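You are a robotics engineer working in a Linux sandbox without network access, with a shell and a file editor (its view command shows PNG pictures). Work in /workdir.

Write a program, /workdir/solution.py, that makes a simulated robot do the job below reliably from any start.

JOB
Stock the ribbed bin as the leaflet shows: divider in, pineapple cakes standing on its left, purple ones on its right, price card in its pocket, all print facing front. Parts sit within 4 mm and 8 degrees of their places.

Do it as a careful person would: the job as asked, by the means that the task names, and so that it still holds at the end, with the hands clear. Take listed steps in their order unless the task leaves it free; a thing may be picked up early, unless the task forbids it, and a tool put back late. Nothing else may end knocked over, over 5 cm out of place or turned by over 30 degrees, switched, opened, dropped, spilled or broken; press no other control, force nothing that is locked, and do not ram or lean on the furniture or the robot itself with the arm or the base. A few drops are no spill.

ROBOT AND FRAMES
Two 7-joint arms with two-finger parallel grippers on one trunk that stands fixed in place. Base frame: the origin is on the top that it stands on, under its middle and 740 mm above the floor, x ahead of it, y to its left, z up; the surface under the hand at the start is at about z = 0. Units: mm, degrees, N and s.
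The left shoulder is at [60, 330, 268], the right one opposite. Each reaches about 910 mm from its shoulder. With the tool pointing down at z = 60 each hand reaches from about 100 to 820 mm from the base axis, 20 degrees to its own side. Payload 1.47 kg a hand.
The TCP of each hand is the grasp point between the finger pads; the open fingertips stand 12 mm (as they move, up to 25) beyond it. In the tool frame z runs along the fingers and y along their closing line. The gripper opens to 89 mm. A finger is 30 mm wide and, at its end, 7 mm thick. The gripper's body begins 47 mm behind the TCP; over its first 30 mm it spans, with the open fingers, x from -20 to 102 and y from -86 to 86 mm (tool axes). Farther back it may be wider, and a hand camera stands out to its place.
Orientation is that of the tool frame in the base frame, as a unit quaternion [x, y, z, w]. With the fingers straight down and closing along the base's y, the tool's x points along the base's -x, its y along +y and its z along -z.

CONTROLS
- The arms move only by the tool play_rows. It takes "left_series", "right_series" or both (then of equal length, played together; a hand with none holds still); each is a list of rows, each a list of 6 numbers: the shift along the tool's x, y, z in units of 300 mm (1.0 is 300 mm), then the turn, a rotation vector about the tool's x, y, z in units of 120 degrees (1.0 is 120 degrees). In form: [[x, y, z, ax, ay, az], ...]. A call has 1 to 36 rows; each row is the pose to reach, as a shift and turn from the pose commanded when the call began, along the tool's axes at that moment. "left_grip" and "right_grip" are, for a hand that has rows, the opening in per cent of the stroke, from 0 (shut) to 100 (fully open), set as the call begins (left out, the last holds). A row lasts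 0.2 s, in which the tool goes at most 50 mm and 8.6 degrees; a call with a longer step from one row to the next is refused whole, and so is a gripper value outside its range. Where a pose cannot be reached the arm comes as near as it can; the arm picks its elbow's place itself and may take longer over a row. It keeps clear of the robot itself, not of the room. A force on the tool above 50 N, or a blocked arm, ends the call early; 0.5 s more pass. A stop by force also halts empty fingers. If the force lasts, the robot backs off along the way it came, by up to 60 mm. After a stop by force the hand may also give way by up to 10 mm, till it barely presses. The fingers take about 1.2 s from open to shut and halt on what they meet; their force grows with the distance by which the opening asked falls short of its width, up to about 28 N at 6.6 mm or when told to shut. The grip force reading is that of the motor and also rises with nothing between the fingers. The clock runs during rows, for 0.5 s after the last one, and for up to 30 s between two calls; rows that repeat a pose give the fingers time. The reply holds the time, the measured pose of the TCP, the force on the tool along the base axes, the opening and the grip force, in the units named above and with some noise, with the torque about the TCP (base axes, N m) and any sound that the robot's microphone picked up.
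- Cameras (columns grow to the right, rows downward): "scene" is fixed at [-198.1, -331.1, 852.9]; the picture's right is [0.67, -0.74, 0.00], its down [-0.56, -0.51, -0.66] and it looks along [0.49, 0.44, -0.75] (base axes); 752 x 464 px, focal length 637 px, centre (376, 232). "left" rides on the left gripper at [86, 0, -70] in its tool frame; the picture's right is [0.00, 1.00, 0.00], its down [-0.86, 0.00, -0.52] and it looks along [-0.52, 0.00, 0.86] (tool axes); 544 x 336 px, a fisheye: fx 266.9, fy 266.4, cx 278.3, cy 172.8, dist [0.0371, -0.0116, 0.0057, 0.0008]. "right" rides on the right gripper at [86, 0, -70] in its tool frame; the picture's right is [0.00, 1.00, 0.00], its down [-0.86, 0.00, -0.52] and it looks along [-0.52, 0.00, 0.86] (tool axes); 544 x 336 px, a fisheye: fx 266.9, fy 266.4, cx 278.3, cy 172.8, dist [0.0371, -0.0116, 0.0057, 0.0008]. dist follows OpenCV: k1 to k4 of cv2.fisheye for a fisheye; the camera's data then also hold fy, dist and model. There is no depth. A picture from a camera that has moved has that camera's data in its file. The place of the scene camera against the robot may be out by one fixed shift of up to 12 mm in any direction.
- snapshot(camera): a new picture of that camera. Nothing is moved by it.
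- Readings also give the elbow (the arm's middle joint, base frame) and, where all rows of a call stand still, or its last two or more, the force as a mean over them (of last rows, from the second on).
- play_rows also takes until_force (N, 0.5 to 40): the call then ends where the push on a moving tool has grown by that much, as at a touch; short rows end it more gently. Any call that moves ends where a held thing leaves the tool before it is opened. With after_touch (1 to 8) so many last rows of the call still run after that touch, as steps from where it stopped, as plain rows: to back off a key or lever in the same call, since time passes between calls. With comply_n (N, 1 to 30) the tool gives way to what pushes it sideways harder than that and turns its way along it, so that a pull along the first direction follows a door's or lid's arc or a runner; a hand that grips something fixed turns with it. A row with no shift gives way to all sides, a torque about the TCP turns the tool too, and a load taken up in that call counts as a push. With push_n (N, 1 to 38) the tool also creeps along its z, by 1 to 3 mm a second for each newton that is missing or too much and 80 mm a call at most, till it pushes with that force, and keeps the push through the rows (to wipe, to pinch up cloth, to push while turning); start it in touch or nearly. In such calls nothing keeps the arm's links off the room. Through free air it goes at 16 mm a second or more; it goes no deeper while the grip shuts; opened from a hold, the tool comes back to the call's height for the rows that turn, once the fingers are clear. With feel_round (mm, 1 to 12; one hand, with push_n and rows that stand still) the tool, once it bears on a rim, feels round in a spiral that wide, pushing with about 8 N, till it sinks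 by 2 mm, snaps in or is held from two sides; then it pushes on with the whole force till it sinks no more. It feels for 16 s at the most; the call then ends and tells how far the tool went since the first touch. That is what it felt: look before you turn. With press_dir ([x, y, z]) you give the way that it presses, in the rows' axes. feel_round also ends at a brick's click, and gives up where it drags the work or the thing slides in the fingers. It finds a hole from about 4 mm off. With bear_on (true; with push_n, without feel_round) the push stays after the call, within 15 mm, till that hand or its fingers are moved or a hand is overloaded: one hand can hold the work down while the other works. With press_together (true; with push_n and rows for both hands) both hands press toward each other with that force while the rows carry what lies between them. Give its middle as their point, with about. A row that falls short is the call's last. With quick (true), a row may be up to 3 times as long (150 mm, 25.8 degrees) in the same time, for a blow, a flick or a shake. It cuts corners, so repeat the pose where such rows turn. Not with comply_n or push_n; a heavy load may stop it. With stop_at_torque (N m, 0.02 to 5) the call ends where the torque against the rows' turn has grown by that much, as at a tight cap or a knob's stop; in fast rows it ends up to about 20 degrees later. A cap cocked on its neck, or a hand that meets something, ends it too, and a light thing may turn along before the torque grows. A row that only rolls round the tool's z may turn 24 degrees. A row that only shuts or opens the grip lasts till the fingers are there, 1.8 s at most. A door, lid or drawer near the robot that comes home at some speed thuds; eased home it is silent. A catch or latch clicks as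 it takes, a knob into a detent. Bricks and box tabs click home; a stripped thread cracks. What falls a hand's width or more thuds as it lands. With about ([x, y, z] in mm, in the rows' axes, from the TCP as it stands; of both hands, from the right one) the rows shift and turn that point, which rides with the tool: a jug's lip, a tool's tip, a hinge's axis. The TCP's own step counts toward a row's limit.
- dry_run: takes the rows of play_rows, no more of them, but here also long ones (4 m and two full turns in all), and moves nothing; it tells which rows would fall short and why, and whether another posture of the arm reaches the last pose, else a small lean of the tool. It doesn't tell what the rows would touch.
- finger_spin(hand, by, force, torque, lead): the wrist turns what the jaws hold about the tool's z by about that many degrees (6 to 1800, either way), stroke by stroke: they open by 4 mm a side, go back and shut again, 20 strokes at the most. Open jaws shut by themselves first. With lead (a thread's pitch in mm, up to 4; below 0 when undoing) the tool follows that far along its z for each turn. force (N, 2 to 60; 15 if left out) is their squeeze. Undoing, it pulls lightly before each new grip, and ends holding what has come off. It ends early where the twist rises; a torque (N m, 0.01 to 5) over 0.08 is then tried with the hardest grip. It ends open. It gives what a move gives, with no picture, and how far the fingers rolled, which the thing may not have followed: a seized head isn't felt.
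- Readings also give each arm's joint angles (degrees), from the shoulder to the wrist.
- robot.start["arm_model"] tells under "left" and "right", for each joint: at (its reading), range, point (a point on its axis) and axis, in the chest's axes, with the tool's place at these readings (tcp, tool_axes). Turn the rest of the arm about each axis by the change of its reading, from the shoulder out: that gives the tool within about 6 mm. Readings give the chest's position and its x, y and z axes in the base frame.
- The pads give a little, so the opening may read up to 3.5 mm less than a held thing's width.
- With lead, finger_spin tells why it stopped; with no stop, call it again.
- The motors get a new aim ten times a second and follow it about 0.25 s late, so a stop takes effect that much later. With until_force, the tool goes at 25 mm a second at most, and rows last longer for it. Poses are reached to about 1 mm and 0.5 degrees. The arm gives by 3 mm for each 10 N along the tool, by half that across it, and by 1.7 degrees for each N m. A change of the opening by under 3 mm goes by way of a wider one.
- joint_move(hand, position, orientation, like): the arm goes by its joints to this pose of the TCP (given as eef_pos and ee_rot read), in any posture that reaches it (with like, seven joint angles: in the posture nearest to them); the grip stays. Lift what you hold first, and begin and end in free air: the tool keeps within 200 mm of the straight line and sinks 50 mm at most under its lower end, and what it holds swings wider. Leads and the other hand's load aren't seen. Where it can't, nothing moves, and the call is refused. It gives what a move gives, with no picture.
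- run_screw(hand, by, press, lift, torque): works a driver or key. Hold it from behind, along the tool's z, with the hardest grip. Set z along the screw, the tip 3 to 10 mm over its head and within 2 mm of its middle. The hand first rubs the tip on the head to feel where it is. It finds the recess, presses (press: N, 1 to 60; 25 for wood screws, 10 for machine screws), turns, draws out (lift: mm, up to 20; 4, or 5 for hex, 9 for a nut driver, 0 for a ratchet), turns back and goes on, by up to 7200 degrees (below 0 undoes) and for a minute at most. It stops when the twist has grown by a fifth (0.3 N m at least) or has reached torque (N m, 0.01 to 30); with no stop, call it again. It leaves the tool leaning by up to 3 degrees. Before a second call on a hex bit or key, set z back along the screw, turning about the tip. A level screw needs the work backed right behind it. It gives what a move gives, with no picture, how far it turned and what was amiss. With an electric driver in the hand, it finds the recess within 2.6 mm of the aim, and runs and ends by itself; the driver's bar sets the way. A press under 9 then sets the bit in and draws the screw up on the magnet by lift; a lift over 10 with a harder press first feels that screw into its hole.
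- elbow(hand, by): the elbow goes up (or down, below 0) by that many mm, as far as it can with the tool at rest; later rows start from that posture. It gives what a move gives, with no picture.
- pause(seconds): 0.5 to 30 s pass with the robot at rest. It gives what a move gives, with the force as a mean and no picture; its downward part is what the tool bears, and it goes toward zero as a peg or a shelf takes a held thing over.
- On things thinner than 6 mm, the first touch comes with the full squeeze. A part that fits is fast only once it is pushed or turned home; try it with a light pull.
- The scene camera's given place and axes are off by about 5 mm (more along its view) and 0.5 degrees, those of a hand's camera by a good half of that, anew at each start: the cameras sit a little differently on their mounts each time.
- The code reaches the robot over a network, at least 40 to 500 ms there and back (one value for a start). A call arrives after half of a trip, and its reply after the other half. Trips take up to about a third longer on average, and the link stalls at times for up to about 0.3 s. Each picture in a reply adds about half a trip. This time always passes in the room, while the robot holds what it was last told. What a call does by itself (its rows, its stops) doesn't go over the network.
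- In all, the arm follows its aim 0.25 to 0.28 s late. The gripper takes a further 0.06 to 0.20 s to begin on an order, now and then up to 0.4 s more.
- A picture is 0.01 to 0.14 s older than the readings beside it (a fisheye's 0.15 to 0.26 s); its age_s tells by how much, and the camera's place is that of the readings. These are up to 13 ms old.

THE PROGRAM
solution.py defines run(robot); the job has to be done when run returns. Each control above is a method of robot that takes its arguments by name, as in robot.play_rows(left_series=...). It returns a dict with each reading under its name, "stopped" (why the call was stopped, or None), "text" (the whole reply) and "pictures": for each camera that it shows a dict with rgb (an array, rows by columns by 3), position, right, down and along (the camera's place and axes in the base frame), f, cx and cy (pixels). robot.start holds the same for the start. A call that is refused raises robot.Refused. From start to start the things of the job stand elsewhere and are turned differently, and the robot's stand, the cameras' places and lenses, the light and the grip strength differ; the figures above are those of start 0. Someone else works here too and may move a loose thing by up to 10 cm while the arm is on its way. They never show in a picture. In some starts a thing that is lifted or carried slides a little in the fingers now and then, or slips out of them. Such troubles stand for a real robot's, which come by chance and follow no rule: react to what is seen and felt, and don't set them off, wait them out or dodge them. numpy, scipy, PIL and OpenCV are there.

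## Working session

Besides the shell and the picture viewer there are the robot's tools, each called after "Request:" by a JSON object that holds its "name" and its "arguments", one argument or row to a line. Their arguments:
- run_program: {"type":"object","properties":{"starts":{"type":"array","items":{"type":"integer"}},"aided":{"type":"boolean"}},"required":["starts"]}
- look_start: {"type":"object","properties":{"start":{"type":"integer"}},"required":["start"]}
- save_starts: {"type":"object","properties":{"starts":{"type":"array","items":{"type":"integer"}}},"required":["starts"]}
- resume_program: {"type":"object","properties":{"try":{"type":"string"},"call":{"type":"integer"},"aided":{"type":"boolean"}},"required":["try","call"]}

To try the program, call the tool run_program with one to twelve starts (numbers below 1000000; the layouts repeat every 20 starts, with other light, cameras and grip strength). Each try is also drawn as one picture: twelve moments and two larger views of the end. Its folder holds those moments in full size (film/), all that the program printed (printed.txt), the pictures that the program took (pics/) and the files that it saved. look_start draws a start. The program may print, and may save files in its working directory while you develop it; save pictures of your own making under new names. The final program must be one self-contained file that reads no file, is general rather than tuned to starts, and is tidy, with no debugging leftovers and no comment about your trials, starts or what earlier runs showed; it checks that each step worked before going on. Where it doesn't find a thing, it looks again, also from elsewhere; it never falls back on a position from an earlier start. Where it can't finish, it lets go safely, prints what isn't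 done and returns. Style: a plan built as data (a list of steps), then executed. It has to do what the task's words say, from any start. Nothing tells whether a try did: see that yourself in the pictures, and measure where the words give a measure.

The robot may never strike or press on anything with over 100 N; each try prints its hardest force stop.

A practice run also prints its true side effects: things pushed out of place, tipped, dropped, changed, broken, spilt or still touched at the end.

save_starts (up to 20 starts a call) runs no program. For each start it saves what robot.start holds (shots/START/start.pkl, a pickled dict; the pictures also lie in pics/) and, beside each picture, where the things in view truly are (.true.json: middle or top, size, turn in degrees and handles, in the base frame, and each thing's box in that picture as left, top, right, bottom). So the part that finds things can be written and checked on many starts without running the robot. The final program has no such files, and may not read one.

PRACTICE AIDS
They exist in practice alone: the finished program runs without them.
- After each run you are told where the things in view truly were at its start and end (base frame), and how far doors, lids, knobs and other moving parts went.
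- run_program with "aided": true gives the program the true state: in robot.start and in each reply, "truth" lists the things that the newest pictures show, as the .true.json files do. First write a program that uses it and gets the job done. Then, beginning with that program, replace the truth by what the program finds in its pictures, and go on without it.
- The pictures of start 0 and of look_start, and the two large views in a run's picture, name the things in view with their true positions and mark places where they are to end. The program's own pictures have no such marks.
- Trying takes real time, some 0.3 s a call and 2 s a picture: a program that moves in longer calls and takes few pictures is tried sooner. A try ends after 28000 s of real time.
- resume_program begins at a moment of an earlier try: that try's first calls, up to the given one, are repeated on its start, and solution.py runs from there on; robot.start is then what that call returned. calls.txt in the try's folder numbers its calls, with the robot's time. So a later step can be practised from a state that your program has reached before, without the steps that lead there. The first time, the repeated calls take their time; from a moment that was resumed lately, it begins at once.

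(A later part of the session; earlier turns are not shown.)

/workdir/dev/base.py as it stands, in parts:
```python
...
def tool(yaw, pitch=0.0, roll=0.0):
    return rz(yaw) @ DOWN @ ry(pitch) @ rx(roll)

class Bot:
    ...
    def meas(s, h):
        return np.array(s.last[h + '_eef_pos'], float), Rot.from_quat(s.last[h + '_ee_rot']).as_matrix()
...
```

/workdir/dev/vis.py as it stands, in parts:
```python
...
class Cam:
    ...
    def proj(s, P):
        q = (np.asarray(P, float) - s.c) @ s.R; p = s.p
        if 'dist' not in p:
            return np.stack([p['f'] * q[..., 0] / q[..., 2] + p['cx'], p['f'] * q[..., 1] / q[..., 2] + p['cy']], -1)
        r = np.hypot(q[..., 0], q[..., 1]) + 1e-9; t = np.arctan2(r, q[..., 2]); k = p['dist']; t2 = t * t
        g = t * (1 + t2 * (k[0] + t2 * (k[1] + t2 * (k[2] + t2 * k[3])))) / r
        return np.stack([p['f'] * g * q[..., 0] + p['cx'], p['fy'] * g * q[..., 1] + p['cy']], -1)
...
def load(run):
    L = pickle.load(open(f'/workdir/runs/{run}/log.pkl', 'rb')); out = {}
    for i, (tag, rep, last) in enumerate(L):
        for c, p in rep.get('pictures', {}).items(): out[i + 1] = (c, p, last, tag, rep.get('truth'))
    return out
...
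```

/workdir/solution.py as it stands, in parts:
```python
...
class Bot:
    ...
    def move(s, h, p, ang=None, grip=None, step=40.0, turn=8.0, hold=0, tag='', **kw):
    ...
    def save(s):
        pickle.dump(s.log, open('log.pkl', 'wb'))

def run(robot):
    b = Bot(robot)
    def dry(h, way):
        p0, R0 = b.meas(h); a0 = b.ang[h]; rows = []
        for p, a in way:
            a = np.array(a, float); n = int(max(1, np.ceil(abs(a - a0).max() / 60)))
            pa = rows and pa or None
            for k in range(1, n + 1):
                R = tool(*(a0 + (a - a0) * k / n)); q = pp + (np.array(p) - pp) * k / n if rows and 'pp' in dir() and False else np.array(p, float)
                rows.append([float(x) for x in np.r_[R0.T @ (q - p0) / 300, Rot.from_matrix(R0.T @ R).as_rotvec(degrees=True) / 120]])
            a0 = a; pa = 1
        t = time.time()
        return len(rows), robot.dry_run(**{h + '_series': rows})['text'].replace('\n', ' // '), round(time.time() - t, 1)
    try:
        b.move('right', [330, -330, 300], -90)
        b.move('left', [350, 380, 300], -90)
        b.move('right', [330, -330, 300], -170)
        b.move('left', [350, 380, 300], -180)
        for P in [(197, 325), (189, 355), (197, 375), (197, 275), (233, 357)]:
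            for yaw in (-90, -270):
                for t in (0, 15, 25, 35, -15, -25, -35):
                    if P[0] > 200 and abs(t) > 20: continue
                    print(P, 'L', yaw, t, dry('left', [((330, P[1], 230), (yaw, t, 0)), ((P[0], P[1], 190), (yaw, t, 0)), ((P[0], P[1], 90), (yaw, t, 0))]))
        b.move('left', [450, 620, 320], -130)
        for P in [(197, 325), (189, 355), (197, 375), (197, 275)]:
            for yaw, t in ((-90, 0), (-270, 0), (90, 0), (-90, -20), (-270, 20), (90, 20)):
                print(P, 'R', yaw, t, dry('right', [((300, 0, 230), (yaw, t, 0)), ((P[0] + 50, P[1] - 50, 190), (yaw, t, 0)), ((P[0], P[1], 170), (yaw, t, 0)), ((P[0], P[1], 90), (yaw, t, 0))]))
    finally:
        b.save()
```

```bash
cd /workdir; sed -e "s/hand would fall short: //; s/the arm would meet/meet/; s/no clear posture reaches the last pose from here/nopost/; s/it does with the tool turned by/lean/; s/ degrees about the base axes//; s/ mm and 0.0 degrees//; s/every row is in reach/OK/; s/the robot's body/body/" runs/006_start0/printed.txt | grep -v "(197, 275) R\|(197, 375) R" | cut -c1-170
```

```text
1  r t 3.3 p 329.4 -331.5 299.3 err -0.6 -1.5 -0.7 | 0.2 -0.2 -0.0 F 0.0 -0.6 -0.4 gap 88.8 0.0 J 4 -42 -3 141 -2 81 -88  
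2  l t 6.5 p 349.9 379.9 300.8 err -0.1 -0.1 0.8 | 0.1 -0.2 0.1 F 0.3 0.5 -0.2 gap 88.9 0.0 J -52 -44 30 136 20 84 58  
3  r t 9.5 p 329.8 -329.4 300.9 err -0.2 0.6 0.9 | -0.0 0.2 -0.2 F 0.6 -0.2 0.2 gap 88.8 0.3 J -17 -43 12 140 8 83 -19  
4  l t 12.8 p 350.2 379.3 299.4 err 0.2 -0.7 -0.6 | 0.1 0.3 -0.3 F -0.1 0.2 0.0 gap 88.9 0.1 J -29 -38 14 137 9 80 -19  
(197, 325) L -90 0 (4, "left row 3, 4 (row 3: meet body; short by 36.0; nopost; lean [0.0, 15.0, 0.0])", 1.3)
(197, 325) L -90 15 (4, "left row 3, 4 (row 3: meet body; short by 12.0; nopost; lean [0.0, 14.0, 4.0])", 0.7)
(197, 325) L -90 25 (4, "left row 3, 4 (row 3: meet body; short by 12.0; nopost; lean [0.0, 14.0, 6.0])", 0.9)
(197, 325) L -90 35 (4, "left row 4 (row 4: meet body; short by 83.0; nopost; lean [0.0, 12.0, 9.0])", 0.8)
(197, 325) L -90 -15 (4, "left row 3, 4 (row 3: meet body; short by 12.0; nopost; lean [0.0, 14.0, -4.0])", 0.7)
(197, 325) L -90 -25 (4, "left row 3, 4 (row 3: meet body; short by 22.0; nopost; lean [0.0, 14.0, -6.0])", 0.7)
(197, 325) L -90 -35 (4, "left row 4 (row 4: meet body; short by 84.0; nopost; lean [0.0, 12.0, -9.0])", 0.9)
(197, 325) L -270 0 (4, "left row 3, 4 (row 3: meet body; short by 19.0; nopost; lean [0.0, 15.0, 0.0])", 1.0)
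(197, 325) L -270 15 (4, "left row 3, 4 (row 3: meet body; short by 19.0; nopost; lean [0.0, 14.0, -4.0])", 0.7)
(197, 325) L -270 25 (4, "left row 3, 4 (row 3: meet body; short by 18.0; nopost; lean [0.0, 14.0, -6.0])", 0.7)
(197, 325) L -270 35 (4, "left row 4 (row 4: meet body; short by 84.0; nopost; lean [0.0, 12.0, -9.0])", 1.0)
(197, 325) L -270 -15 (4, "left row 3, 4 (row 3: meet body; short by 13.0; nopost; lean [0.0, 14.0, 4.0])", 0.7)
(197, 325) L -270 -25 (4, "left row 3, 4 (row 3: meet body; short by 5.0; nopost; lean [0.0, 14.0, 6.0])", 0.8)
(197, 325) L -270 -35 (4, "left row 4 (row 4: meet body; short by 83.0; nopost; lean [-11.0, 9.0, 6.0])", 1.7)
(189, 355) L -90 0 (4, "left row 3, 4 (row 3: meet body; short by 22.0; nopost; lean [0.0, 30.0, 0.0])", 0.9)
(189, 355) L -90 15 (4, "left row 3, 4 (row 3: meet body; short by 36.0; nopost; lean [0.0, 29.0, 8.0])", 0.6)
(189, 355) L -90 25 (4, "left row 3, 4 (row 3: meet body; short by 25.0; nopost; lean [0.0, 27.0, 13.0])", 0.7)
(189, 355) L -90 35 (4, "left row 3, 4 (row 3: meet body; short by 23.0; nopost; lean [0.0, 25.0, 17.0])", 0.6)
(189, 355) L -90 -15 (4, "left row 3, 4 (row 3: meet body; short by 9.0; nopost; lean [0.0, 29.0, -8.0])", 0.8)
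(189, 355) L -90 -25 (4, "left row 4 (row 4: meet body; short by 77.0; nopost; lean [0.0, 27.0, -13.0])", 0.7)
(189, 355) L -90 -35 (4, "left row 4 (row 4: meet body; short by 76.0; nopost; lean [0.0, 25.0, -17.0])", 0.8)
(189, 355) L -270 0 (4, "left row 3, 4 (row 3: meet body; short by 28.0; nopost; lean [-21.0, 21.0, 0.0])", 0.7)
(189, 355) L -270 15 (4, "left row 3, 4 (row 3: meet body; short by 23.0; nopost; lean [-21.0, 20.0, -6.0])", 0.8)
(189, 355) L -270 25 (4, "left row 4 (row 4: meet body; short by 96.0; nopost; lean [-21.0, 19.0, -9.0])", 0.6)
(189, 355) L -270 35 (4, "left row 4 (row 4: meet body; short by 76.0; nopost; lean [-21.0, 17.0, -12.0])", 0.8)
(189, 355) L -270 -15 (4, "left row 3, 4 (row 3: meet body; short by 30.0; nopost; lean [-21.0, 20.0, 5.0])", 0.7)
(189, 355) L -270 -25 (4, "left row 3, 4 (row 3: meet body; short by 30.0; nopost; lean [-21.0, 19.0, 9.0])", 1.3)
(189, 355) L -270 -35 (4, "left row 3, 4 (row 3: meet body; short by 27.0; nopost; lean [0.0, 25.0, 17.0])", 0.8)
(197, 375) L -90 0 (4, "left row 4 (row 4: meet body; short by 63.0; nopost; lean [0.0, 15.0, 0.0])", 0.7)
(197, 375) L -90 15 (4, "left row 3, 4 (row 3: meet body; short by 9.0; nopost; lean [0.0, 14.0, 4.0])", 0.8)
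(197, 375) L -90 25 (4, "left row 3, 4 (row 3: meet body; short by 10.0; nopost; lean [0.0, 27.0, 13.0])", 0.8)
(197, 375) L -90 35 (4, "left row 3, 4 (row 3: meet body; short by 12.0; nopost; lean [0.0, 25.0, 17.0])", 0.7)
(197, 375) L -90 -15 (4, 'OK', 0.7)
(197, 375) L -90 -25 (4, 'OK', 0.4)
(197, 375) L -90 -35 (4, 'OK', 0.3)
(197, 375) L -270 0 (4, "left row 4 (row 4: meet body; short by 62.0; nopost; lean [-15.0, 0.0, 0.0])", 0.5)
(197, 375) L -270 15 (4, 'OK', 0.3)
(197, 375) L -270 25 (4, 'OK', 0.3)
(197, 375) L -270 35 (4, 'OK', 0.3)
(197, 375) L -270 -15 (4, "left row 3, 4 (row 3: meet body; short by 21.0; nopost; lean [-11.0, 10.0, 3.0])", 1.2)
(197, 375) L -270 -25 (4, "left row 3, 4 (row 3: meet body; short by 22.0; nopost; lean [-21.0, 19.0, 9.0])", 0.6)
(197, 375) L -270 -35 (4, "left row 3, 4 (row 3: meet body; short by 22.0; nopost; lean [-21.0, 17.0, 12.0])", 0.6)
(197, 275) L -90 0 (4, "left row 4 (row 4: meet body; short by 40.0; another posture of the arm reaches the last pose)", 0.8)
(197, 275) L -90 15 (4, 'OK', 0.7)
(197, 275) L -90 25 (4, 'OK', 0.6)
(197, 275) L -90 35 (4, 'OK', 0.9)
(197, 275) L -90 -15 (4, "left row 3, 4 (row 3: meet body; short by 12.0; nopost; lean [0.0, 14.0, -4.0])", 0.9)
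(197, 275) L -90 -25 (4, "left row 3, 4 (row 3: meet body; short by 12.0; nopost; lean [0.0, 14.0, -6.0])", 0.7)
(197, 275) L -90 -35 (4, "left row 3, 4 (row 3: meet body; short by 12.0; nopost; lean [0.0, 25.0, -17.0])", 0.8)
(197, 275) L -270 0 (4, "left row 4 (row 4: meet body; short by 40.0; another posture of the arm reaches the last pose)", 0.7)
(197, 275) L -270 15 (4, "left row 3, 4 (row 3: meet body; short by 15.0; nopost; lean [0.0, 14.0, -4.0])", 0.9)
(197, 275) L -270 25 (4, "left row 3, 4 (row 3: meet body; short by 16.0; nopost; lean [0.0, 14.0, -6.0])", 0.8)
(197, 275) L -270 35 (4, "left row 3, 4 (row 3: meet body; short by 15.0; nopost; lean [-21.0, 17.0, -12.0])", 1.7)
(197, 275) L -270 -15 (4, 'OK', 0.9)
(197, 275) L -270 -25 (4, 'OK', 0.9)
(197, 275) L -270 -35 (4, 'OK', 0.4)
(233, 357) L -90 0 (4, 'OK', 0.9)
(233, 357) L -90 15 (4, 'OK', 1.0)
(233, 357) L -90 -15 (4, 'OK', 0.4)
(233, 357) L -270 0 (4, 'OK', 0.4)
(233, 357) L -270 15 (4, 'OK', 0.5)
(233, 357) L -270 -15 (4, 'OK', 0.4)
5  l t 39.9 p 449.5 622.9 318.8 err -0.5 2.9 -1.2 | -0.0 0.1 0.4 F 0.8 -0.5 1.1 gap 88.9 0.1 J -44 2 8 100 -0 78 14  
(197, 325) R -90 0 (5, 'right row 3, 4, 5 (row 3: meet the other arm; short by 41.0; nopost; lean [21.0, 21.0, 0.0])', 2.0)
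(197, 325) R -270 0 (5, 'right row 3, 4, 5 (row 3: meet the other arm; short by 39.0; nopost; lean [21.0, 21.0, 0.0])', 1.1)
(197, 325) R 90 0 (8, 'right row 6, 7, 8 (row 6: meet the other arm; short by 34.0; nopost; lean [21.0, 21.0, 0.0])', 1.7)
(197, 325) R -90 -20 (5, 'right row 3, 4, 5 (row 3: meet the other arm; short by 59.0; nopost)', 0.9)
(197, 325) R -270 20 (5, 'right row 3, 4, 5 (row 3: meet the other arm; short by 57.0; nopost)', 1.2)
(197, 325) R 90 20 (8, 'right row 6, 7, 8 (row 6: meet the other arm; short by 49.0; nopost)', 1.6)
(189, 355) R -90 0 (5, 'right row 3, 4, 5 (row 3: meet the other arm; short by 74.0; nopost)', 1.2)
(189, 355) R -270 0 (5, 'right row 3, 4, 5 (row 3: meet the other arm; short by 72.0; nopost)', 0.9)
(189, 355) R 90 0 (8, 'right row 6, 7, 8 (row 6: meet the other arm; short by 69.0; nopost)', 1.9)
(189, 355) R -90 -20 (5, 'right row 3, 4, 5 (row 3: meet the other arm; short by 91.0; nopost)', 0.9)
(189, 355) R -270 20 (5, 'right row 3, 4, 5 (row 3: meet the other arm; short by 90.0; nopost)', 1.0)
(189, 355) R 90 20 (8, 'right row 6, 7, 8 (row 6: meet the other arm; short by 84.0; nopost)', 1.7)
```

```bash
cd /workdir; python3 - <<'EOF'
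s=open('solution.py').read()
a=s.index("    try:\n        b.move('right', [330")
s=s[:a]+'''    def short(r):
        t = r[1]
        if t.startswith('every'): return 'OK'
        import re
        m = re.search(r'\\(row (\\d+): ([^;]*); short by ([\\d.]+)', t)
        return 'r%d/%s/%s%s' % (int(m[1]) - r[0], m[2].split()[-1], m[3][:-2], '+P' if 'another posture' in t else '') if m else t
    try:
        b.move('right', [330, -330, 300], -90)
        b.move('left', [350, 380, 300], -90, grip=40)
        b.move('left', [350, 380, 300], -180)
        for P in [(197, 325), (189, 355), (197, 375), (197, 275)]:
            for side in (1, -1):
                for yaw in (-90, -270):
                    o = []
                    for lean in (15, 30, 45, 60):
                        t = -lean * side * (1 if yaw == -90 else -1)
                        y = P[1] + side * lean / 3
                        o.append('%d:%s' % (lean, short(dry('left', [((330, y + side * 60, 200), (yaw, t, 0)), ((P[0] + 20, y + side * 80, 150), (yaw, t, 0)), ((P[0], y + side * 30, 115), (yaw, t, 0)), ((P[0], y, 90), (yaw, t, 0))]))))
                    print(P, 'side', side, 'yaw', yaw, o)
            print(P, [short(dry('left', [((330, P[1], 200), (yaw, 0, 0)), ((P[0], P[1], 130), (yaw, 0, 0)), ((P[0], P[1], 90), (yaw, 0, 0))])) for yaw in (-90, -270)])
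    finally:
        b.save()
'''
open('solution.py','w').write(s)
EOF
```

```text
(no output)
```

Request:
{"name": "run_program", "arguments": {
  "starts": [0],
  "aided": true
}}

```text
start 0: the program ran to its end; ended at 39 s after 75 calls; force stops 0; side effects: none; picture: runs/007_start0/film.png
truly, at the start (base frame, mm): ribbed cake bin middle [260.0, 111.0, 53.0], turned -99.0 degrees; bin divider middle [285.0, 426.0, 52.0], turned -90.0 degrees; sleeved price card middle [285.0, -245.0, 37.0], turned -180.0 degrees; purple yam cake pack middle [197.0, 325.0, 45.0], turned -90.0 degrees; pineapple cake pack middle [241.0, 325.0, 45.0], turned -90.0 degrees; pineapple cake pack middle [285.0, 325.0, 45.0], turned 90.0 degrees; purple yam cake pack middle [329.0, 325.0, 45.0], turned -90.0 degrees; pineapple cake pack middle [373.0, 325.0, 45.0], turned -90.0 degrees; purple yam cake pack middle [197.0, -145.0, 45.0], turned 90.0 degrees; pineapple cake pack middle [241.0, -145.0, 45.0], turned -90.0 degrees; purple yam cake pack middle [285.0, -145.0, 45.0], turned -90.0 degrees; pineapple cake pack middle [329.0, -145.0, 45.0], turned -90.0 degrees; purple yam cake pack middle [373.0, -145.0, 45.0], turned -90.0 degrees; cake display leaflet middle [526.0, 90.0, 133.0], turned -90.0 degrees; blue cake tray middle [285.0, -180.0, 23.0], turned -90.0 degrees
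truly, at the end (base frame, mm): ribbed cake bin middle [260.0, 111.0, 53.0], turned -99.0 degrees; bin divider middle [285.0, 426.0, 52.0], turned -90.0 degrees; sleeved price card middle [285.0, -245.0, 37.0], turned -180.0 degrees; purple yam cake pack middle [197.0, 325.0, 45.0], turned -90.0 degrees; pineapple cake pack middle [241.0, 325.0, 45.0], turned -90.0 degrees; pineapple cake pack middle [285.0, 325.0, 45.0], turned 90.0 degrees; purple yam cake pack middle [329.0, 325.0, 45.0], turned -90.0 degrees; pineapple cake pack middle [373.0, 325.0, 45.0], turned -90.0 degrees; purple yam cake pack middle [197.0, -145.0, 45.0], turned 90.0 degrees; pineapple cake pack middle [241.0, -145.0, 45.0], turned -90.0 degrees; purple yam cake pack middle [285.0, -145.0, 45.0], turned -90.0 degrees; pineapple cake pack middle [329.0, -145.0, 45.0], turned -90.0 degrees; purple yam cake pack middle [373.0, -145.0, 45.0], turned -90.0 degrees; brown cake tray middle [285.0, 360.0, 23.0], turned -90.0 degrees; blue cake tray middle [285.0, -180.0, 23.0], turned -90.0 degrees; cake display leaflet middle [526.0, 90.0, 133.0], turned -90.0 degrees
1  r t 3.1 p 329.6 -331.6 299.7 err -0.4 -1.6 -0.3 | 0.2 -0.1 -0.3 F -0.1 -0.7 -0.4 gap 88.8 0.0 J 4 -42 -3 141 -2 81 -88  
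2  l t 6.4 p 350.4 380.0 299.9 err 0.4 0.0 -0.1 | 0.2 0.0 -0.3 F 0.4 0.4 -0.4 gap 36.1 0.0 J -52 -44 30 136 20 84 58  
3  l t 9.7 p 349.8 380.0 300.1 err -0.2 0.0 0.1 | -0.1 -0.0 0.2 F -0.1 -0.1 0.4 gap 36.1 0.1 J -29 -38 14 137 9 80 -19  
(197, 325) side 1 yaw -90 ['15:r0/body/32', '30:r0/body/9', '45:OK', '60:OK']
(197, 325) side 1 yaw -270 ['15:r0/body/37', '30:r0/body/9', '45:OK', '60:OK']
(197, 325) side -1 yaw -90 ['15:r0/body/8', '30:OK', '45:OK', '60:OK']
(197, 325) side -1 yaw -270 ['15:r0/body/8', '30:OK', '45:OK', '60:OK']
(197, 325) ['r0/body/33', 'r-1/body/5']
(189, 355) side 1 yaw -90 ['15:r0/body/18', '30:OK', '45:OK', '60:OK']
(189, 355) side 1 yaw -270 ['15:r0/body/7', '30:OK', '45:OK', '60:OK']
(189, 355) side -1 yaw -90 ['15:r-1/body/22', '30:r-1/body/11', '45:r0/body/24', '60:r0/body/9']
(189, 355) side -1 yaw -270 ['15:r-1/body/15', '30:r-1/body/6', '45:r0/body/26', '60:r0/body/4']
(189, 355) ['r-1/body/6', 'r-1/body/7']
(197, 375) side 1 yaw -90 ['15:OK', '30:OK', '45:OK', '60:OK']
(197, 375) side 1 yaw -270 ['15:OK', '30:OK', '45:OK', '60:OK']
(197, 375) side -1 yaw -90 ['15:r-1/body/11', '30:r-1/body/10', '45:r0/body/32', '60:r0/body/20']
(197, 375) side -1 yaw -270 ['15:r-1/body/20', '30:r-1/body/10', '45:r0/body/37', '60:r0/body/11']
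(197, 375) ['OK', 'OK']
(197, 275) side 1 yaw -90 ['15:r-1/body/13+P', '30:r-1/body/13', '45:r-1/body/7', '60:r0/body/37']
(197, 275) side 1 yaw -270 ['15:r-1/body/17+P', '30:r-1/body/13', '45:r-1/body/7', '60:r0/body/37']
(197, 275) side -1 yaw -90 ['15:OK', '30:OK', '45:OK', '60:OK']
(197, 275) side -1 yaw -270 ['15:OK', '30:OK', '45:OK', '60:OK']
(197, 275) ['OK', 'OK']
```

```bash
cd /workdir/dev; cat > t6.py <<'EOF'
from vis import *
ims=[]
for s,ox in [(3,335),(7,385),(17,385),(5,335)]:
    S=pickle.load(open(f'../shots/{s}/start.pkl','rb')); cam=Cam(S['pictures']['scene']); im=cam.rgb.copy()
    for (dx,z),col in zip([(100,600),(50,700),(0,800),(100,800),(100,700)],[(255,0,0),(0,255,0),(0,0,255),(255,0,255),(255,255,0)]):
        P=np.stack([np.full(40,ox+dx),np.linspace(-500,800,40),np.full(40,z)],1); P=P[(P-cam.c)@cam.R[:,2]>50]
        cv2.polylines(im,[cam.proj(P).astype(np.int32)],False,col,1)
    ims.append(im)
save('a.png',np.vstack([np.hstack(ims[:2]),np.hstack(ims[2:])]))
EOF
python3 t6.py
```

```text
(no output)
```

View /workdir/v/a.png

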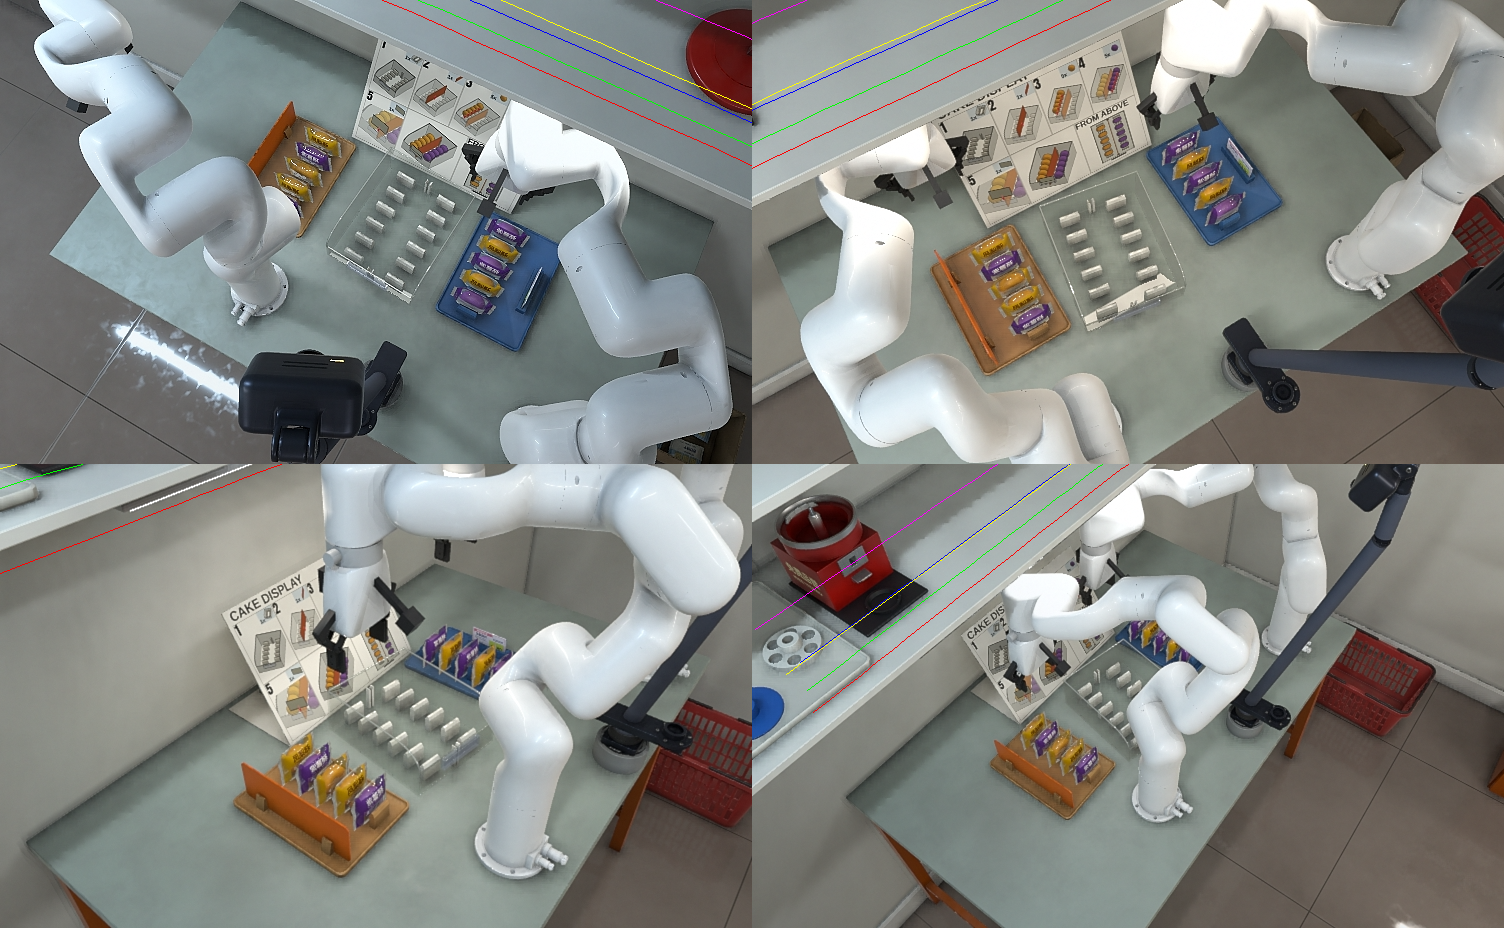

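```bash
cd /workdir; cat dev/base.py > solution.py; cat >> solution.py <<'EOF'

def run(robot):
    b = Bot(robot)
    rng = np.random.default_rng(0)
    b.move('right', [330, -300, 250], -90)
    p = b.meas('right')[0]; R = tool(-90); cmd = p.copy()
    def step(d, n=1, turn=None, **k):
        nonlocal cmd
        rows = [[float(x) for x in np.r_[R.T @ d * i / n / 300, 0, 0, 0]] for i in range(1, n + 1)]
        r = robot.play_rows(right_series=rows, **k); cmd = cmd + d
        return np.array(r['right_eef_pos']) - cmd
    for size, n, kw in [(0.2, 1, {}), (1, 1, {}), (3, 1, {}), (10, 1, {}), (10, 4, {'until_force': 5}), (30, 1, {}), (30, 8, {}), (30, 8, {'until_force': 5}), (100, 4, {})]:
        E = []
        for i in range(5):
            d = rng.normal(size=3); d *= size / np.linalg.norm(d)
            E.append(step(d, n, **kw)); E.append(step(-d, n, **kw))
        E = np.array(E); print(size, n, kw, 'mean', E.mean(0).round(2), 'sd', E.std(0).round(2), 'diff sd', np.diff(E, axis=0).std(0).round(2), np.round(E[:5, 0], 1))
    for i in range(3):
        r = robot.play_rows(right_series=[[0.] * 6]); print(r['right_eef_pos'], r['right_ee_rot'])
    for i in range(6):
        r = robot.play_rows(right_series=[[0, 0, 0, 0, 0, (-1) ** i * 0.2 / 120]]); print(r['right_eef_pos'], r['right_ee_rot'])
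EOF
```

```text
(no output)
```

Request:
{"name": "run_program", "arguments": {
  "starts": [0],
  "aided": true
}}

```text
start 0: the program ran to its end; ended at 158 s after 100 calls; force stops 0; side effects: none; picture: runs/008_start0/film.png
truly, at the start (base frame, mm): ribbed cake bin middle [260.0, 111.0, 53.0], turned -99.0 degrees; bin divider middle [285.0, 426.0, 52.0], turned -90.0 degrees; sleeved price card middle [285.0, -245.0, 37.0], turned -180.0 degrees; purple yam cake pack middle [197.0, 325.0, 45.0], turned -90.0 degrees; pineapple cake pack middle [241.0, 325.0, 45.0], turned -90.0 degrees; pineapple cake pack middle [285.0, 325.0, 45.0], turned 90.0 degrees; purple yam cake pack middle [329.0, 325.0, 45.0], turned -90.0 degrees; pineapple cake pack middle [373.0, 325.0, 45.0], turned -90.0 degrees; purple yam cake pack middle [197.0, -145.0, 45.0], turned 90.0 degrees; pineapple cake pack middle [241.0, -145.0, 45.0], turned -90.0 degrees; purple yam cake pack middle [285.0, -145.0, 45.0], turned -90.0 degrees; pineapple cake pack middle [329.0, -145.0, 45.0], turned -90.0 degrees; purple yam cake pack middle [373.0, -145.0, 45.0], turned -90.0 degrees; cake display leaflet middle [526.0, 90.0, 133.0], turned -90.0 degrees; blue cake tray middle [285.0, -180.0, 23.0], turned -90.0 degrees
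truly, at the end (base frame, mm): ribbed cake bin middle [260.0, 111.0, 53.0], turned -99.0 degrees; bin divider middle [285.0, 426.0, 52.0], turned -90.0 degrees; sleeved price card middle [285.0, -245.0, 37.0], turned -180.0 degrees; purple yam cake pack middle [197.0, 325.0, 45.0], turned -90.0 degrees; pineapple cake pack middle [241.0, 325.0, 45.0], turned -90.0 degrees; pineapple cake pack middle [285.0, 325.0, 45.0], turned 90.0 degrees; purple yam cake pack middle [329.0, 325.0, 45.0], turned -90.0 degrees; pineapple cake pack middle [373.0, 325.0, 45.0], turned -90.0 degrees; purple yam cake pack middle [197.0, -145.0, 45.0], turned 90.0 degrees; pineapple cake pack middle [241.0, -145.0, 45.0], turned -90.0 degrees; purple yam cake pack middle [285.0, -145.0, 45.0], turned -90.0 degrees; pineapple cake pack middle [329.0, -145.0, 45.0], turned -90.0 degrees; purple yam cake pack middle [373.0, -145.0, 45.0], turned -90.0 degrees; blue cake tray middle [285.0, -180.0, 23.0], turned -90.0 degrees
1  r t 3.1 p 329.8 -301.2 249.4 err -0.2 -1.2 -0.6 | -0.0 0.2 -0.3 F -0.2 -0.6 -0.5 gap 88.8 0.0 J 6 -41 -0 148 -0 73 -84  
0.2 1 {} mean [-0.15  0.85  0.71] sd [0.39 0.38 0.55] diff sd [0.32 0.25 0.65] [ 0.4  0.4  0.3  0.2 -0.6]
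1 1 {} mean [-0.08  1.    0.81] sd [0.25 0.47 0.32] diff sd [0.32 0.72 0.42] [ 0.1 -0.4 -0.3  0.  -0.1]
3 1 {} mean [-0.02  1.22  0.47] sd [0.36 0.34 0.34] diff sd [0.29 0.43 0.46] [-0.7 -0.5 -0.3  0.1  0.1]
10 1 {} mean [0.35 1.08 0.7 ] sd [0.51 0.63 0.35] diff sd [0.78 0.47 0.52] [-0.5  0.8 -0.2  0.1  0.5]
10 4 {'until_force': 5} mean [-0.    0.81  0.43] sd [0.68 0.42 0.37] diff sd [0.96 0.52 0.41] [-0.4 -0.4  0.9 -0.2 -0.4]
30 1 {} mean [0.42 1.57 1.09] sd [0.64 0.93 0.87] diff sd [0.81 0.78 0.76] [ 0.1 -0.4  0.4  0.3  1.8]
30 8 {} mean [0.14 0.64 0.32] sd [0.2  0.38 0.56] diff sd [0.22 0.74 0.78] [-0.3  0.1  0.2  0.2  0.1]
30 8 {'until_force': 5} mean [-0.07  1.15  0.68] sd [0.24 0.53 0.37] diff sd [0.37 0.84 0.5 ] [-0.2  0.1 -0.2  0.5 -0.1]
100 4 {} mean [-0.03  0.7   0.65] sd [1.02 1.26 0.59] diff sd [1.1  1.69 0.82] [ 0.6  2.1  0.8 -0.5 -0.6]
[330.1, -302.5, 250.8] [0.708, 0.707, -0.001, -0.001]
[330.1, -302.5, 250.9] [0.708, 0.707, -0.001, -0.001]
[330.1, -302.5, 250.9] [0.708, 0.707, -0.001, -0.001]
[329.5, -301.6, 249.5] [0.708, 0.707, -0.001, -0.001]
[330.3, -301.1, 250.9] [0.708, 0.707, -0.001, -0.001]
[330.1, -301.1, 250.6] [0.708, 0.707, -0.001, -0.001]
[329.5, -300.5, 249.5] [0.708, 0.707, -0.001, -0.001]
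[329.6, -300.6, 250.7] [0.708, 0.707, -0.001, -0.001]
[329.5, -300.6, 250.6] [0.708, 0.707, -0.001, -0.001]
```

```bash
cd /workdir; cat > dev/aided.py <<'EOF'
import itertools, pickle, re
import numpy as np
from scipy.spatial.transform import Rotation as Rot

def rz(d): return Rot.from_euler('z', d, degrees=True).as_matrix()
def tool(a): return Rot.from_euler('ZYX', [a[0], 180 + a[1], 0], degrees=True).as_matrix()
def wrap(a): return (a + 180) % 360 - 180
SH = {'left': np.array([60, 330.]), 'right': np.array([60, -330.])}
PARK = {'left': ((380, 620, 290), (-130, 0)), 'right': ((380, -480, 290), (-180, 0))}
LOG = []
class Arm:
    def __init__(s, robot, h):
        s.r, s.h, s.last = robot, h, robot.start
        s.p, s.R = s.meas(); s.a = np.zeros(2)
    def meas(s): return np.array(s.last[s.h + '_eef_pos'], float), Rot.from_quat(s.last[s.h + '_ee_rot']).as_matrix()
    def row(s, p, a): return [float(x) for x in np.r_[s.R.T @ (p - s.p) / 300, Rot.from_matrix(s.R.T @ tool(a)).as_rotvec(degrees=True) / 120]]
    def path(s, way, pace, turn):
        out, p0, a0 = [], s.p, s.a
        for p, a in way:
            p, a = np.array(p, float), np.array(a, float)
            n = int(max(1, np.ceil(np.linalg.norm(p - p0) / pace), np.ceil(np.linalg.norm(a - a0) / turn)))
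            out += [(p0 + (p - p0) * k / n, a0 + (a - a0) * k / n) for k in range(1, n + 1)]; p0, a0 = p, a
        return out
    def dry(s, way):
        t = s.r.dry_run(**{s.h + '_series': [s.row(*w) for w in s.path(way, 400, 60)]})['text']
        return t.startswith('every'), t
    def go(s, way, grip=None, pace=40, fine=False, tag='', **kw):
        P = s.path(way, pace, 8)
        if fine:
            (p1, a1), (p0, a0) = P[-1], (P[-2] if len(P) > 1 else (s.p, s.a)); d = np.linalg.norm(p1 - p0)
            P[-1:] = [(p1 + (p0 - p1) * t / d, a1) for t in (12, 5, 2, .5) if t < d * .7] + [P[-1]]
        while P:
            n = min(36, len(P))
            while np.abs(np.array([a for _, a in P[:n]]) - s.a).max() > 160: n -= 1
            if grip is not None: kw[s.h + '_grip'] = float(np.clip(grip / .888, 0, 100))
            s.last = r = s.r.play_rows(**{s.h + '_series': [s.row(*w) for w in P[:n]]}, **kw); LOG.append((tag, r, r))
            p, R = s.meas(); tp, s.a = P[n - 1]; P = P[n:]
            short = 'out of reach' in r['text']
            if r['stopped'] or short:
                s.p, s.R = p, R; y = np.degrees(np.arctan2(-R[0, 1], R[1, 1])); s.a = np.array([s.a[0] + wrap(y - s.a[0]), np.degrees(np.arcsin(R[2, 0]))])
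                print('   ', len(LOG), tag, 'at', p, 'STOP', (r['stopped'] or '')[:200], [l for l in r['text'].split('\n') if 'out of reach' in l])
                return False
            s.p, s.R = tp + (p - tp) * (.5 if fine and not P else 0), tool(s.a)
        ex = [l for l in r['text'].split('\n') if not l.startswith(('left', 'right', 'time', 'chest'))]
        if ex: print('   ', len(LOG), tag, ex)
        return True
    def grip(s, g):
        s.last = r = s.r.play_rows(**{s.h + '_series': [[0.] * 6], s.h + '_grip': float(g / .888)}); LOG.append(('grip', r, r))
        return r[s.h + '_finger_gap']
    def snap(s, tag):
        r = s.r.snapshot(camera=s.h); LOG.append((tag, r, s.last)); return r
    def yaw(s, y, p):
        d = np.array(p[:2]) - SH[s.h]; c = np.degrees(np.arctan2(d[1], d[0])) - 180
        return c + wrap(y - c)

def run(robot):
    try: job(robot)
    finally: pickle.dump(LOG, open('log.pkl', 'wb'))

def job(robot):
    A = {h: Arm(robot, h) for h in SH}; seen = {}
    def truth():
        for _, r, _ in LOG[::-1]:
            if 'truth' in r: return r['truth']
    def thing(name, near=None):
        c = [t for t in truth() if name in t['name']]
        if not c: return seen[name]
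        seen[name] = t = min(c, key=lambda t: np.linalg.norm(np.array(t['centre']) - (near if near is not None else 0)))
        return t
    def binp():
        t = thing('ribbed'); y = t['yaw'] + 90; return np.r_[t['centre'][:2], 0] + rz(y) @ [8.5, 0, 0], y
    def park(h): A[h].go([(np.r_[A[h].p[:2], max(A[h].p[2], 220)], A[h].a), PARK[h]], tag='park')
    for h, y in (('right', -200), ('left', 380)):
        A[h].go([(np.r_[A[h].p[:2], 310], (0, 0)), ((330, y, 300), (-60, 0)), ((330, y, 300), (-180, 25))], fine=True); A[h].snap('over')
    for h, o in (('left', 'right'), ('right', 'left')):
        park(o); C, Y = binp(); sg = 1 if h == 'left' else -1
        for yaw, pit, z in ((-90, 10, 230), (-180, 10, 230), (-270, 10, 230)) if h == 'left' else ((-180, 10, 230), (-90, 10, 230), (0, 10, 230)):
            A[h].go([((C[0], C[1], z), (yaw, pit))], fine=True); A[h].snap('cal')
    park('right'); active = 'left'
    packs = [t for t in truth() if 'pack' in t['name']]
    allp = {}
    for _, r, _ in LOG:
        for t in r.get('truth', []):
            if 'pack' in t['name']: allp[tuple(np.round(np.array(t['centre']) / 3))] = t
    packs = list(allp.values()); print(len(packs), 'packs')
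    C, Y = binp(); steps = [('divider', 'left', None, (-4, 0, 47))]
    for kind, col in (('pineapple', 54), ('purple', -54)):
        ps = sorted([t for t in packs if kind in t['name']], key=lambda t: -t['centre'][0])
        hs = ['left' if t['centre'][1] > C[1] else 'right' for t in ps]
        def cost(h, k):
            q = (C + rz(Y) @ [k * 44 - 88, col, 0])[:2]; r = np.linalg.norm(q - SH[h]); o = np.linalg.norm(q - SH['left' if h == 'right' else 'right'])
            return max(0, 230 - r) ** 2 + max(0, r - 600) ** 2 + max(0, 230 - o) ** 2 + r * r * 1e-4
        best = min(itertools.permutations(range(5)), key=lambda m: sum(cost(h, k) for h, k in zip(hs, m)))
        steps += sorted([(kind, h, np.array(t['centre']), (k * 44 - 88, col, 40)) for t, h, k in zip(ps, hs, best)], key=lambda s: (s[1] == 'right') == (kind == 'pineapple'))
    steps.append(('card', 'right', None, (-139.3, 0, 65)))
    for kind, h, near, dest in steps:
        a = A[h]
        if h != active: park(active); active = h
        half = {'divider': 44, 'card': 27}.get(kind, 37); gap = {'divider': 22, 'card': 18}.get(kind, 37)
        def poses(side, lean, off):
            t = thing(kind, near); C, Y = binp(); c = np.array(t['centre'])
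            f = t['yaw'] - 90 if kind in ('pineapple', 'purple') else t['yaw'] + 90 if kind == 'card' and 0 else t['yaw']
            if kind == 'card': f = t['yaw'] - 90
            g = Y + 180 if kind != 'divider' else f + (Y - 90 - f + 90) % 180 - 90
            up = half + (1.5 + 5.5 * np.cos(np.radians(lean)) + 15 * np.sin(np.radians(lean)) if half == 37 else -4 if kind == 'divider' else 6)
            p = c + rz(f) @ [0, off, up]; q = C + rz(Y) @ dest + rz(g) @ [0, off, up]
            return p, (a.yaw(f + side, p), lean), q, (a.yaw(g + side, q), lean), up
        at = lambda p, z: np.r_[p[:2], z]
        opts = [(sd, ln, off) for ln in (0, 15, 30) for off in ((22, -22) if kind == 'card' else (0,)) for sd in (90, -90)]
        def pref(o):
            p, pa, q, qa, up = poses(*o); j = lambda p, y: abs(y - (np.degrees(np.arctan2(*(p[:2] - SH[h])[::-1])) - 180))
            return o[1] * 20 + max(j(p, pa[0]), j(q, qa[0])) + (np.linalg.norm(q[:2] - SH[h]) if kind == 'card' else 0)
        a.go([(at(a.p, max(a.p[2], 200)), a.a)], grip=gap)
        for o in sorted(opts, key=pref):
            p, pa, q, qa, up = poses(*o); H = 120 + half + up
            ok, t = a.dry([(at(p, H), pa), (p, pa), (at(p, H), pa), (at(q, H), qa), (q, qa), (at(q, H), qa)])
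            if ok: break
            print('   no', o, t[:150])
        else: print('SKIP', kind, near); continue
        print(kind, h, near, dest, o, np.round(pa), np.round(qa), 't', a.last['time'])
        a.go([(at(p, H), pa), (at(p, p[2] + 55), pa)], fine=True, tag='hover'); a.snap('hover ' + kind)
        p1 = p; p, pa, q, qa, up = poses(*o)
        if np.linalg.norm(p - p1) > 3: print('    MOVED', p1, p); a.go([(at(p, p[2] + 55), pa)], fine=True)
        a.go([(at(p, p[2] + 22), pa)], pace=15, fine=True)
        a.go([(p, pa)], pace=5, until_force=4, tag='down')
        g = a.grip(0); a.snap('grasp ' + kind)
        def inhand():
            t = thing(kind, a.meas()[0] - [0, 0, up]); return np.round(rz(a.a[0]).T @ (t['centre'] - a.meas()[0] + [0, 0, up]), 1), t['tilt'], a.last[h + '_finger_gap']
        i0 = inhand()
        ok = a.go([(at(p, p[2] + 50), pa)], pace=15, tag='lift') and a.go([(at(p, H), pa), (at(q, H), qa)], fine=True, tag='carry')
        i1 = inhand(); a.snap('held ' + kind); print('    inhand', i0, i1, 'bin', binp())
        if not ok:
            a.snap('lost'); LOG.append(('lost', robot.snapshot(camera='scene'), a.last)); print('    LOST', [(t['name'][:6], t['centre'], t['yaw'], t['tilt']) for t in truth() if kind in t['name']])
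            if a.last[h + '_finger_gap'] < 1: continue
        _, _, q, qa, _ = poses(*o) if half != 37 else (0, 0, binp()[0] + rz(binp()[1]) @ dest + [0, 0, up], qa, 0)
        if half != 37: q = binp()[0] + rz(binp()[1]) @ dest + rz(binp()[1] + 180) @ [0, o[2], up]; qa = a.a
        q = q - rz(a.a[0]) @ (i1[0] * [1, 0, 0]); B = rz(binp()[1])
        if kind == 'divider':
            a.go([(q + B @ [-4, 0, 120], qa), (q + B @ [-4, 0, 72], qa), (q + B @ [.3, 0, 66], qa)], pace=10, fine=True); a.snap('enter ' + kind)
        else:
            a.go([(q + [0, 0, 108 if half == 37 else 32], qa)], pace=15, fine=True)
        i2 = inhand()
        a.go([(q - [0, 0, 4], qa)], pace=5, until_force=3, tag='insert'); dz = a.meas()[0][2] - q[2]
        a.grip(35 if half == 37 else 12)
        a.go([(at(a.p, a.p[2] + 25), a.a), (at(a.p, 170), a.a)], pace=20, fine=True); a.snap('placed ' + kind)
        C, Y = binp(); t = thing(kind, q - [0, 0, up]); print('    before', i2, 'dz %.1f' % dz, 'off', np.round(rz(Y).T @ (t['centre'] - C) - dest, 1), t['yaw'], t['tilt'], 'bin', np.round(C, 1), Y)
    C, Y = binp(); a.go([(at(C, 240), (a.yaw(-180, C), 20))], grip=88, fine=True); a.snap('final'); park(active)
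EOF
cp dev/aided.py solution.py; python3 -c "
import sys; sys.path.insert(0,'dev')
import aided, base, numpy as np
print(np.abs(aided.tool((-70,20))-base.tool(-70,20)).max(), base.tool(-70,20)[2,0])"
```

```text
1.1102230246251565e-16 0.3420201433256686
```

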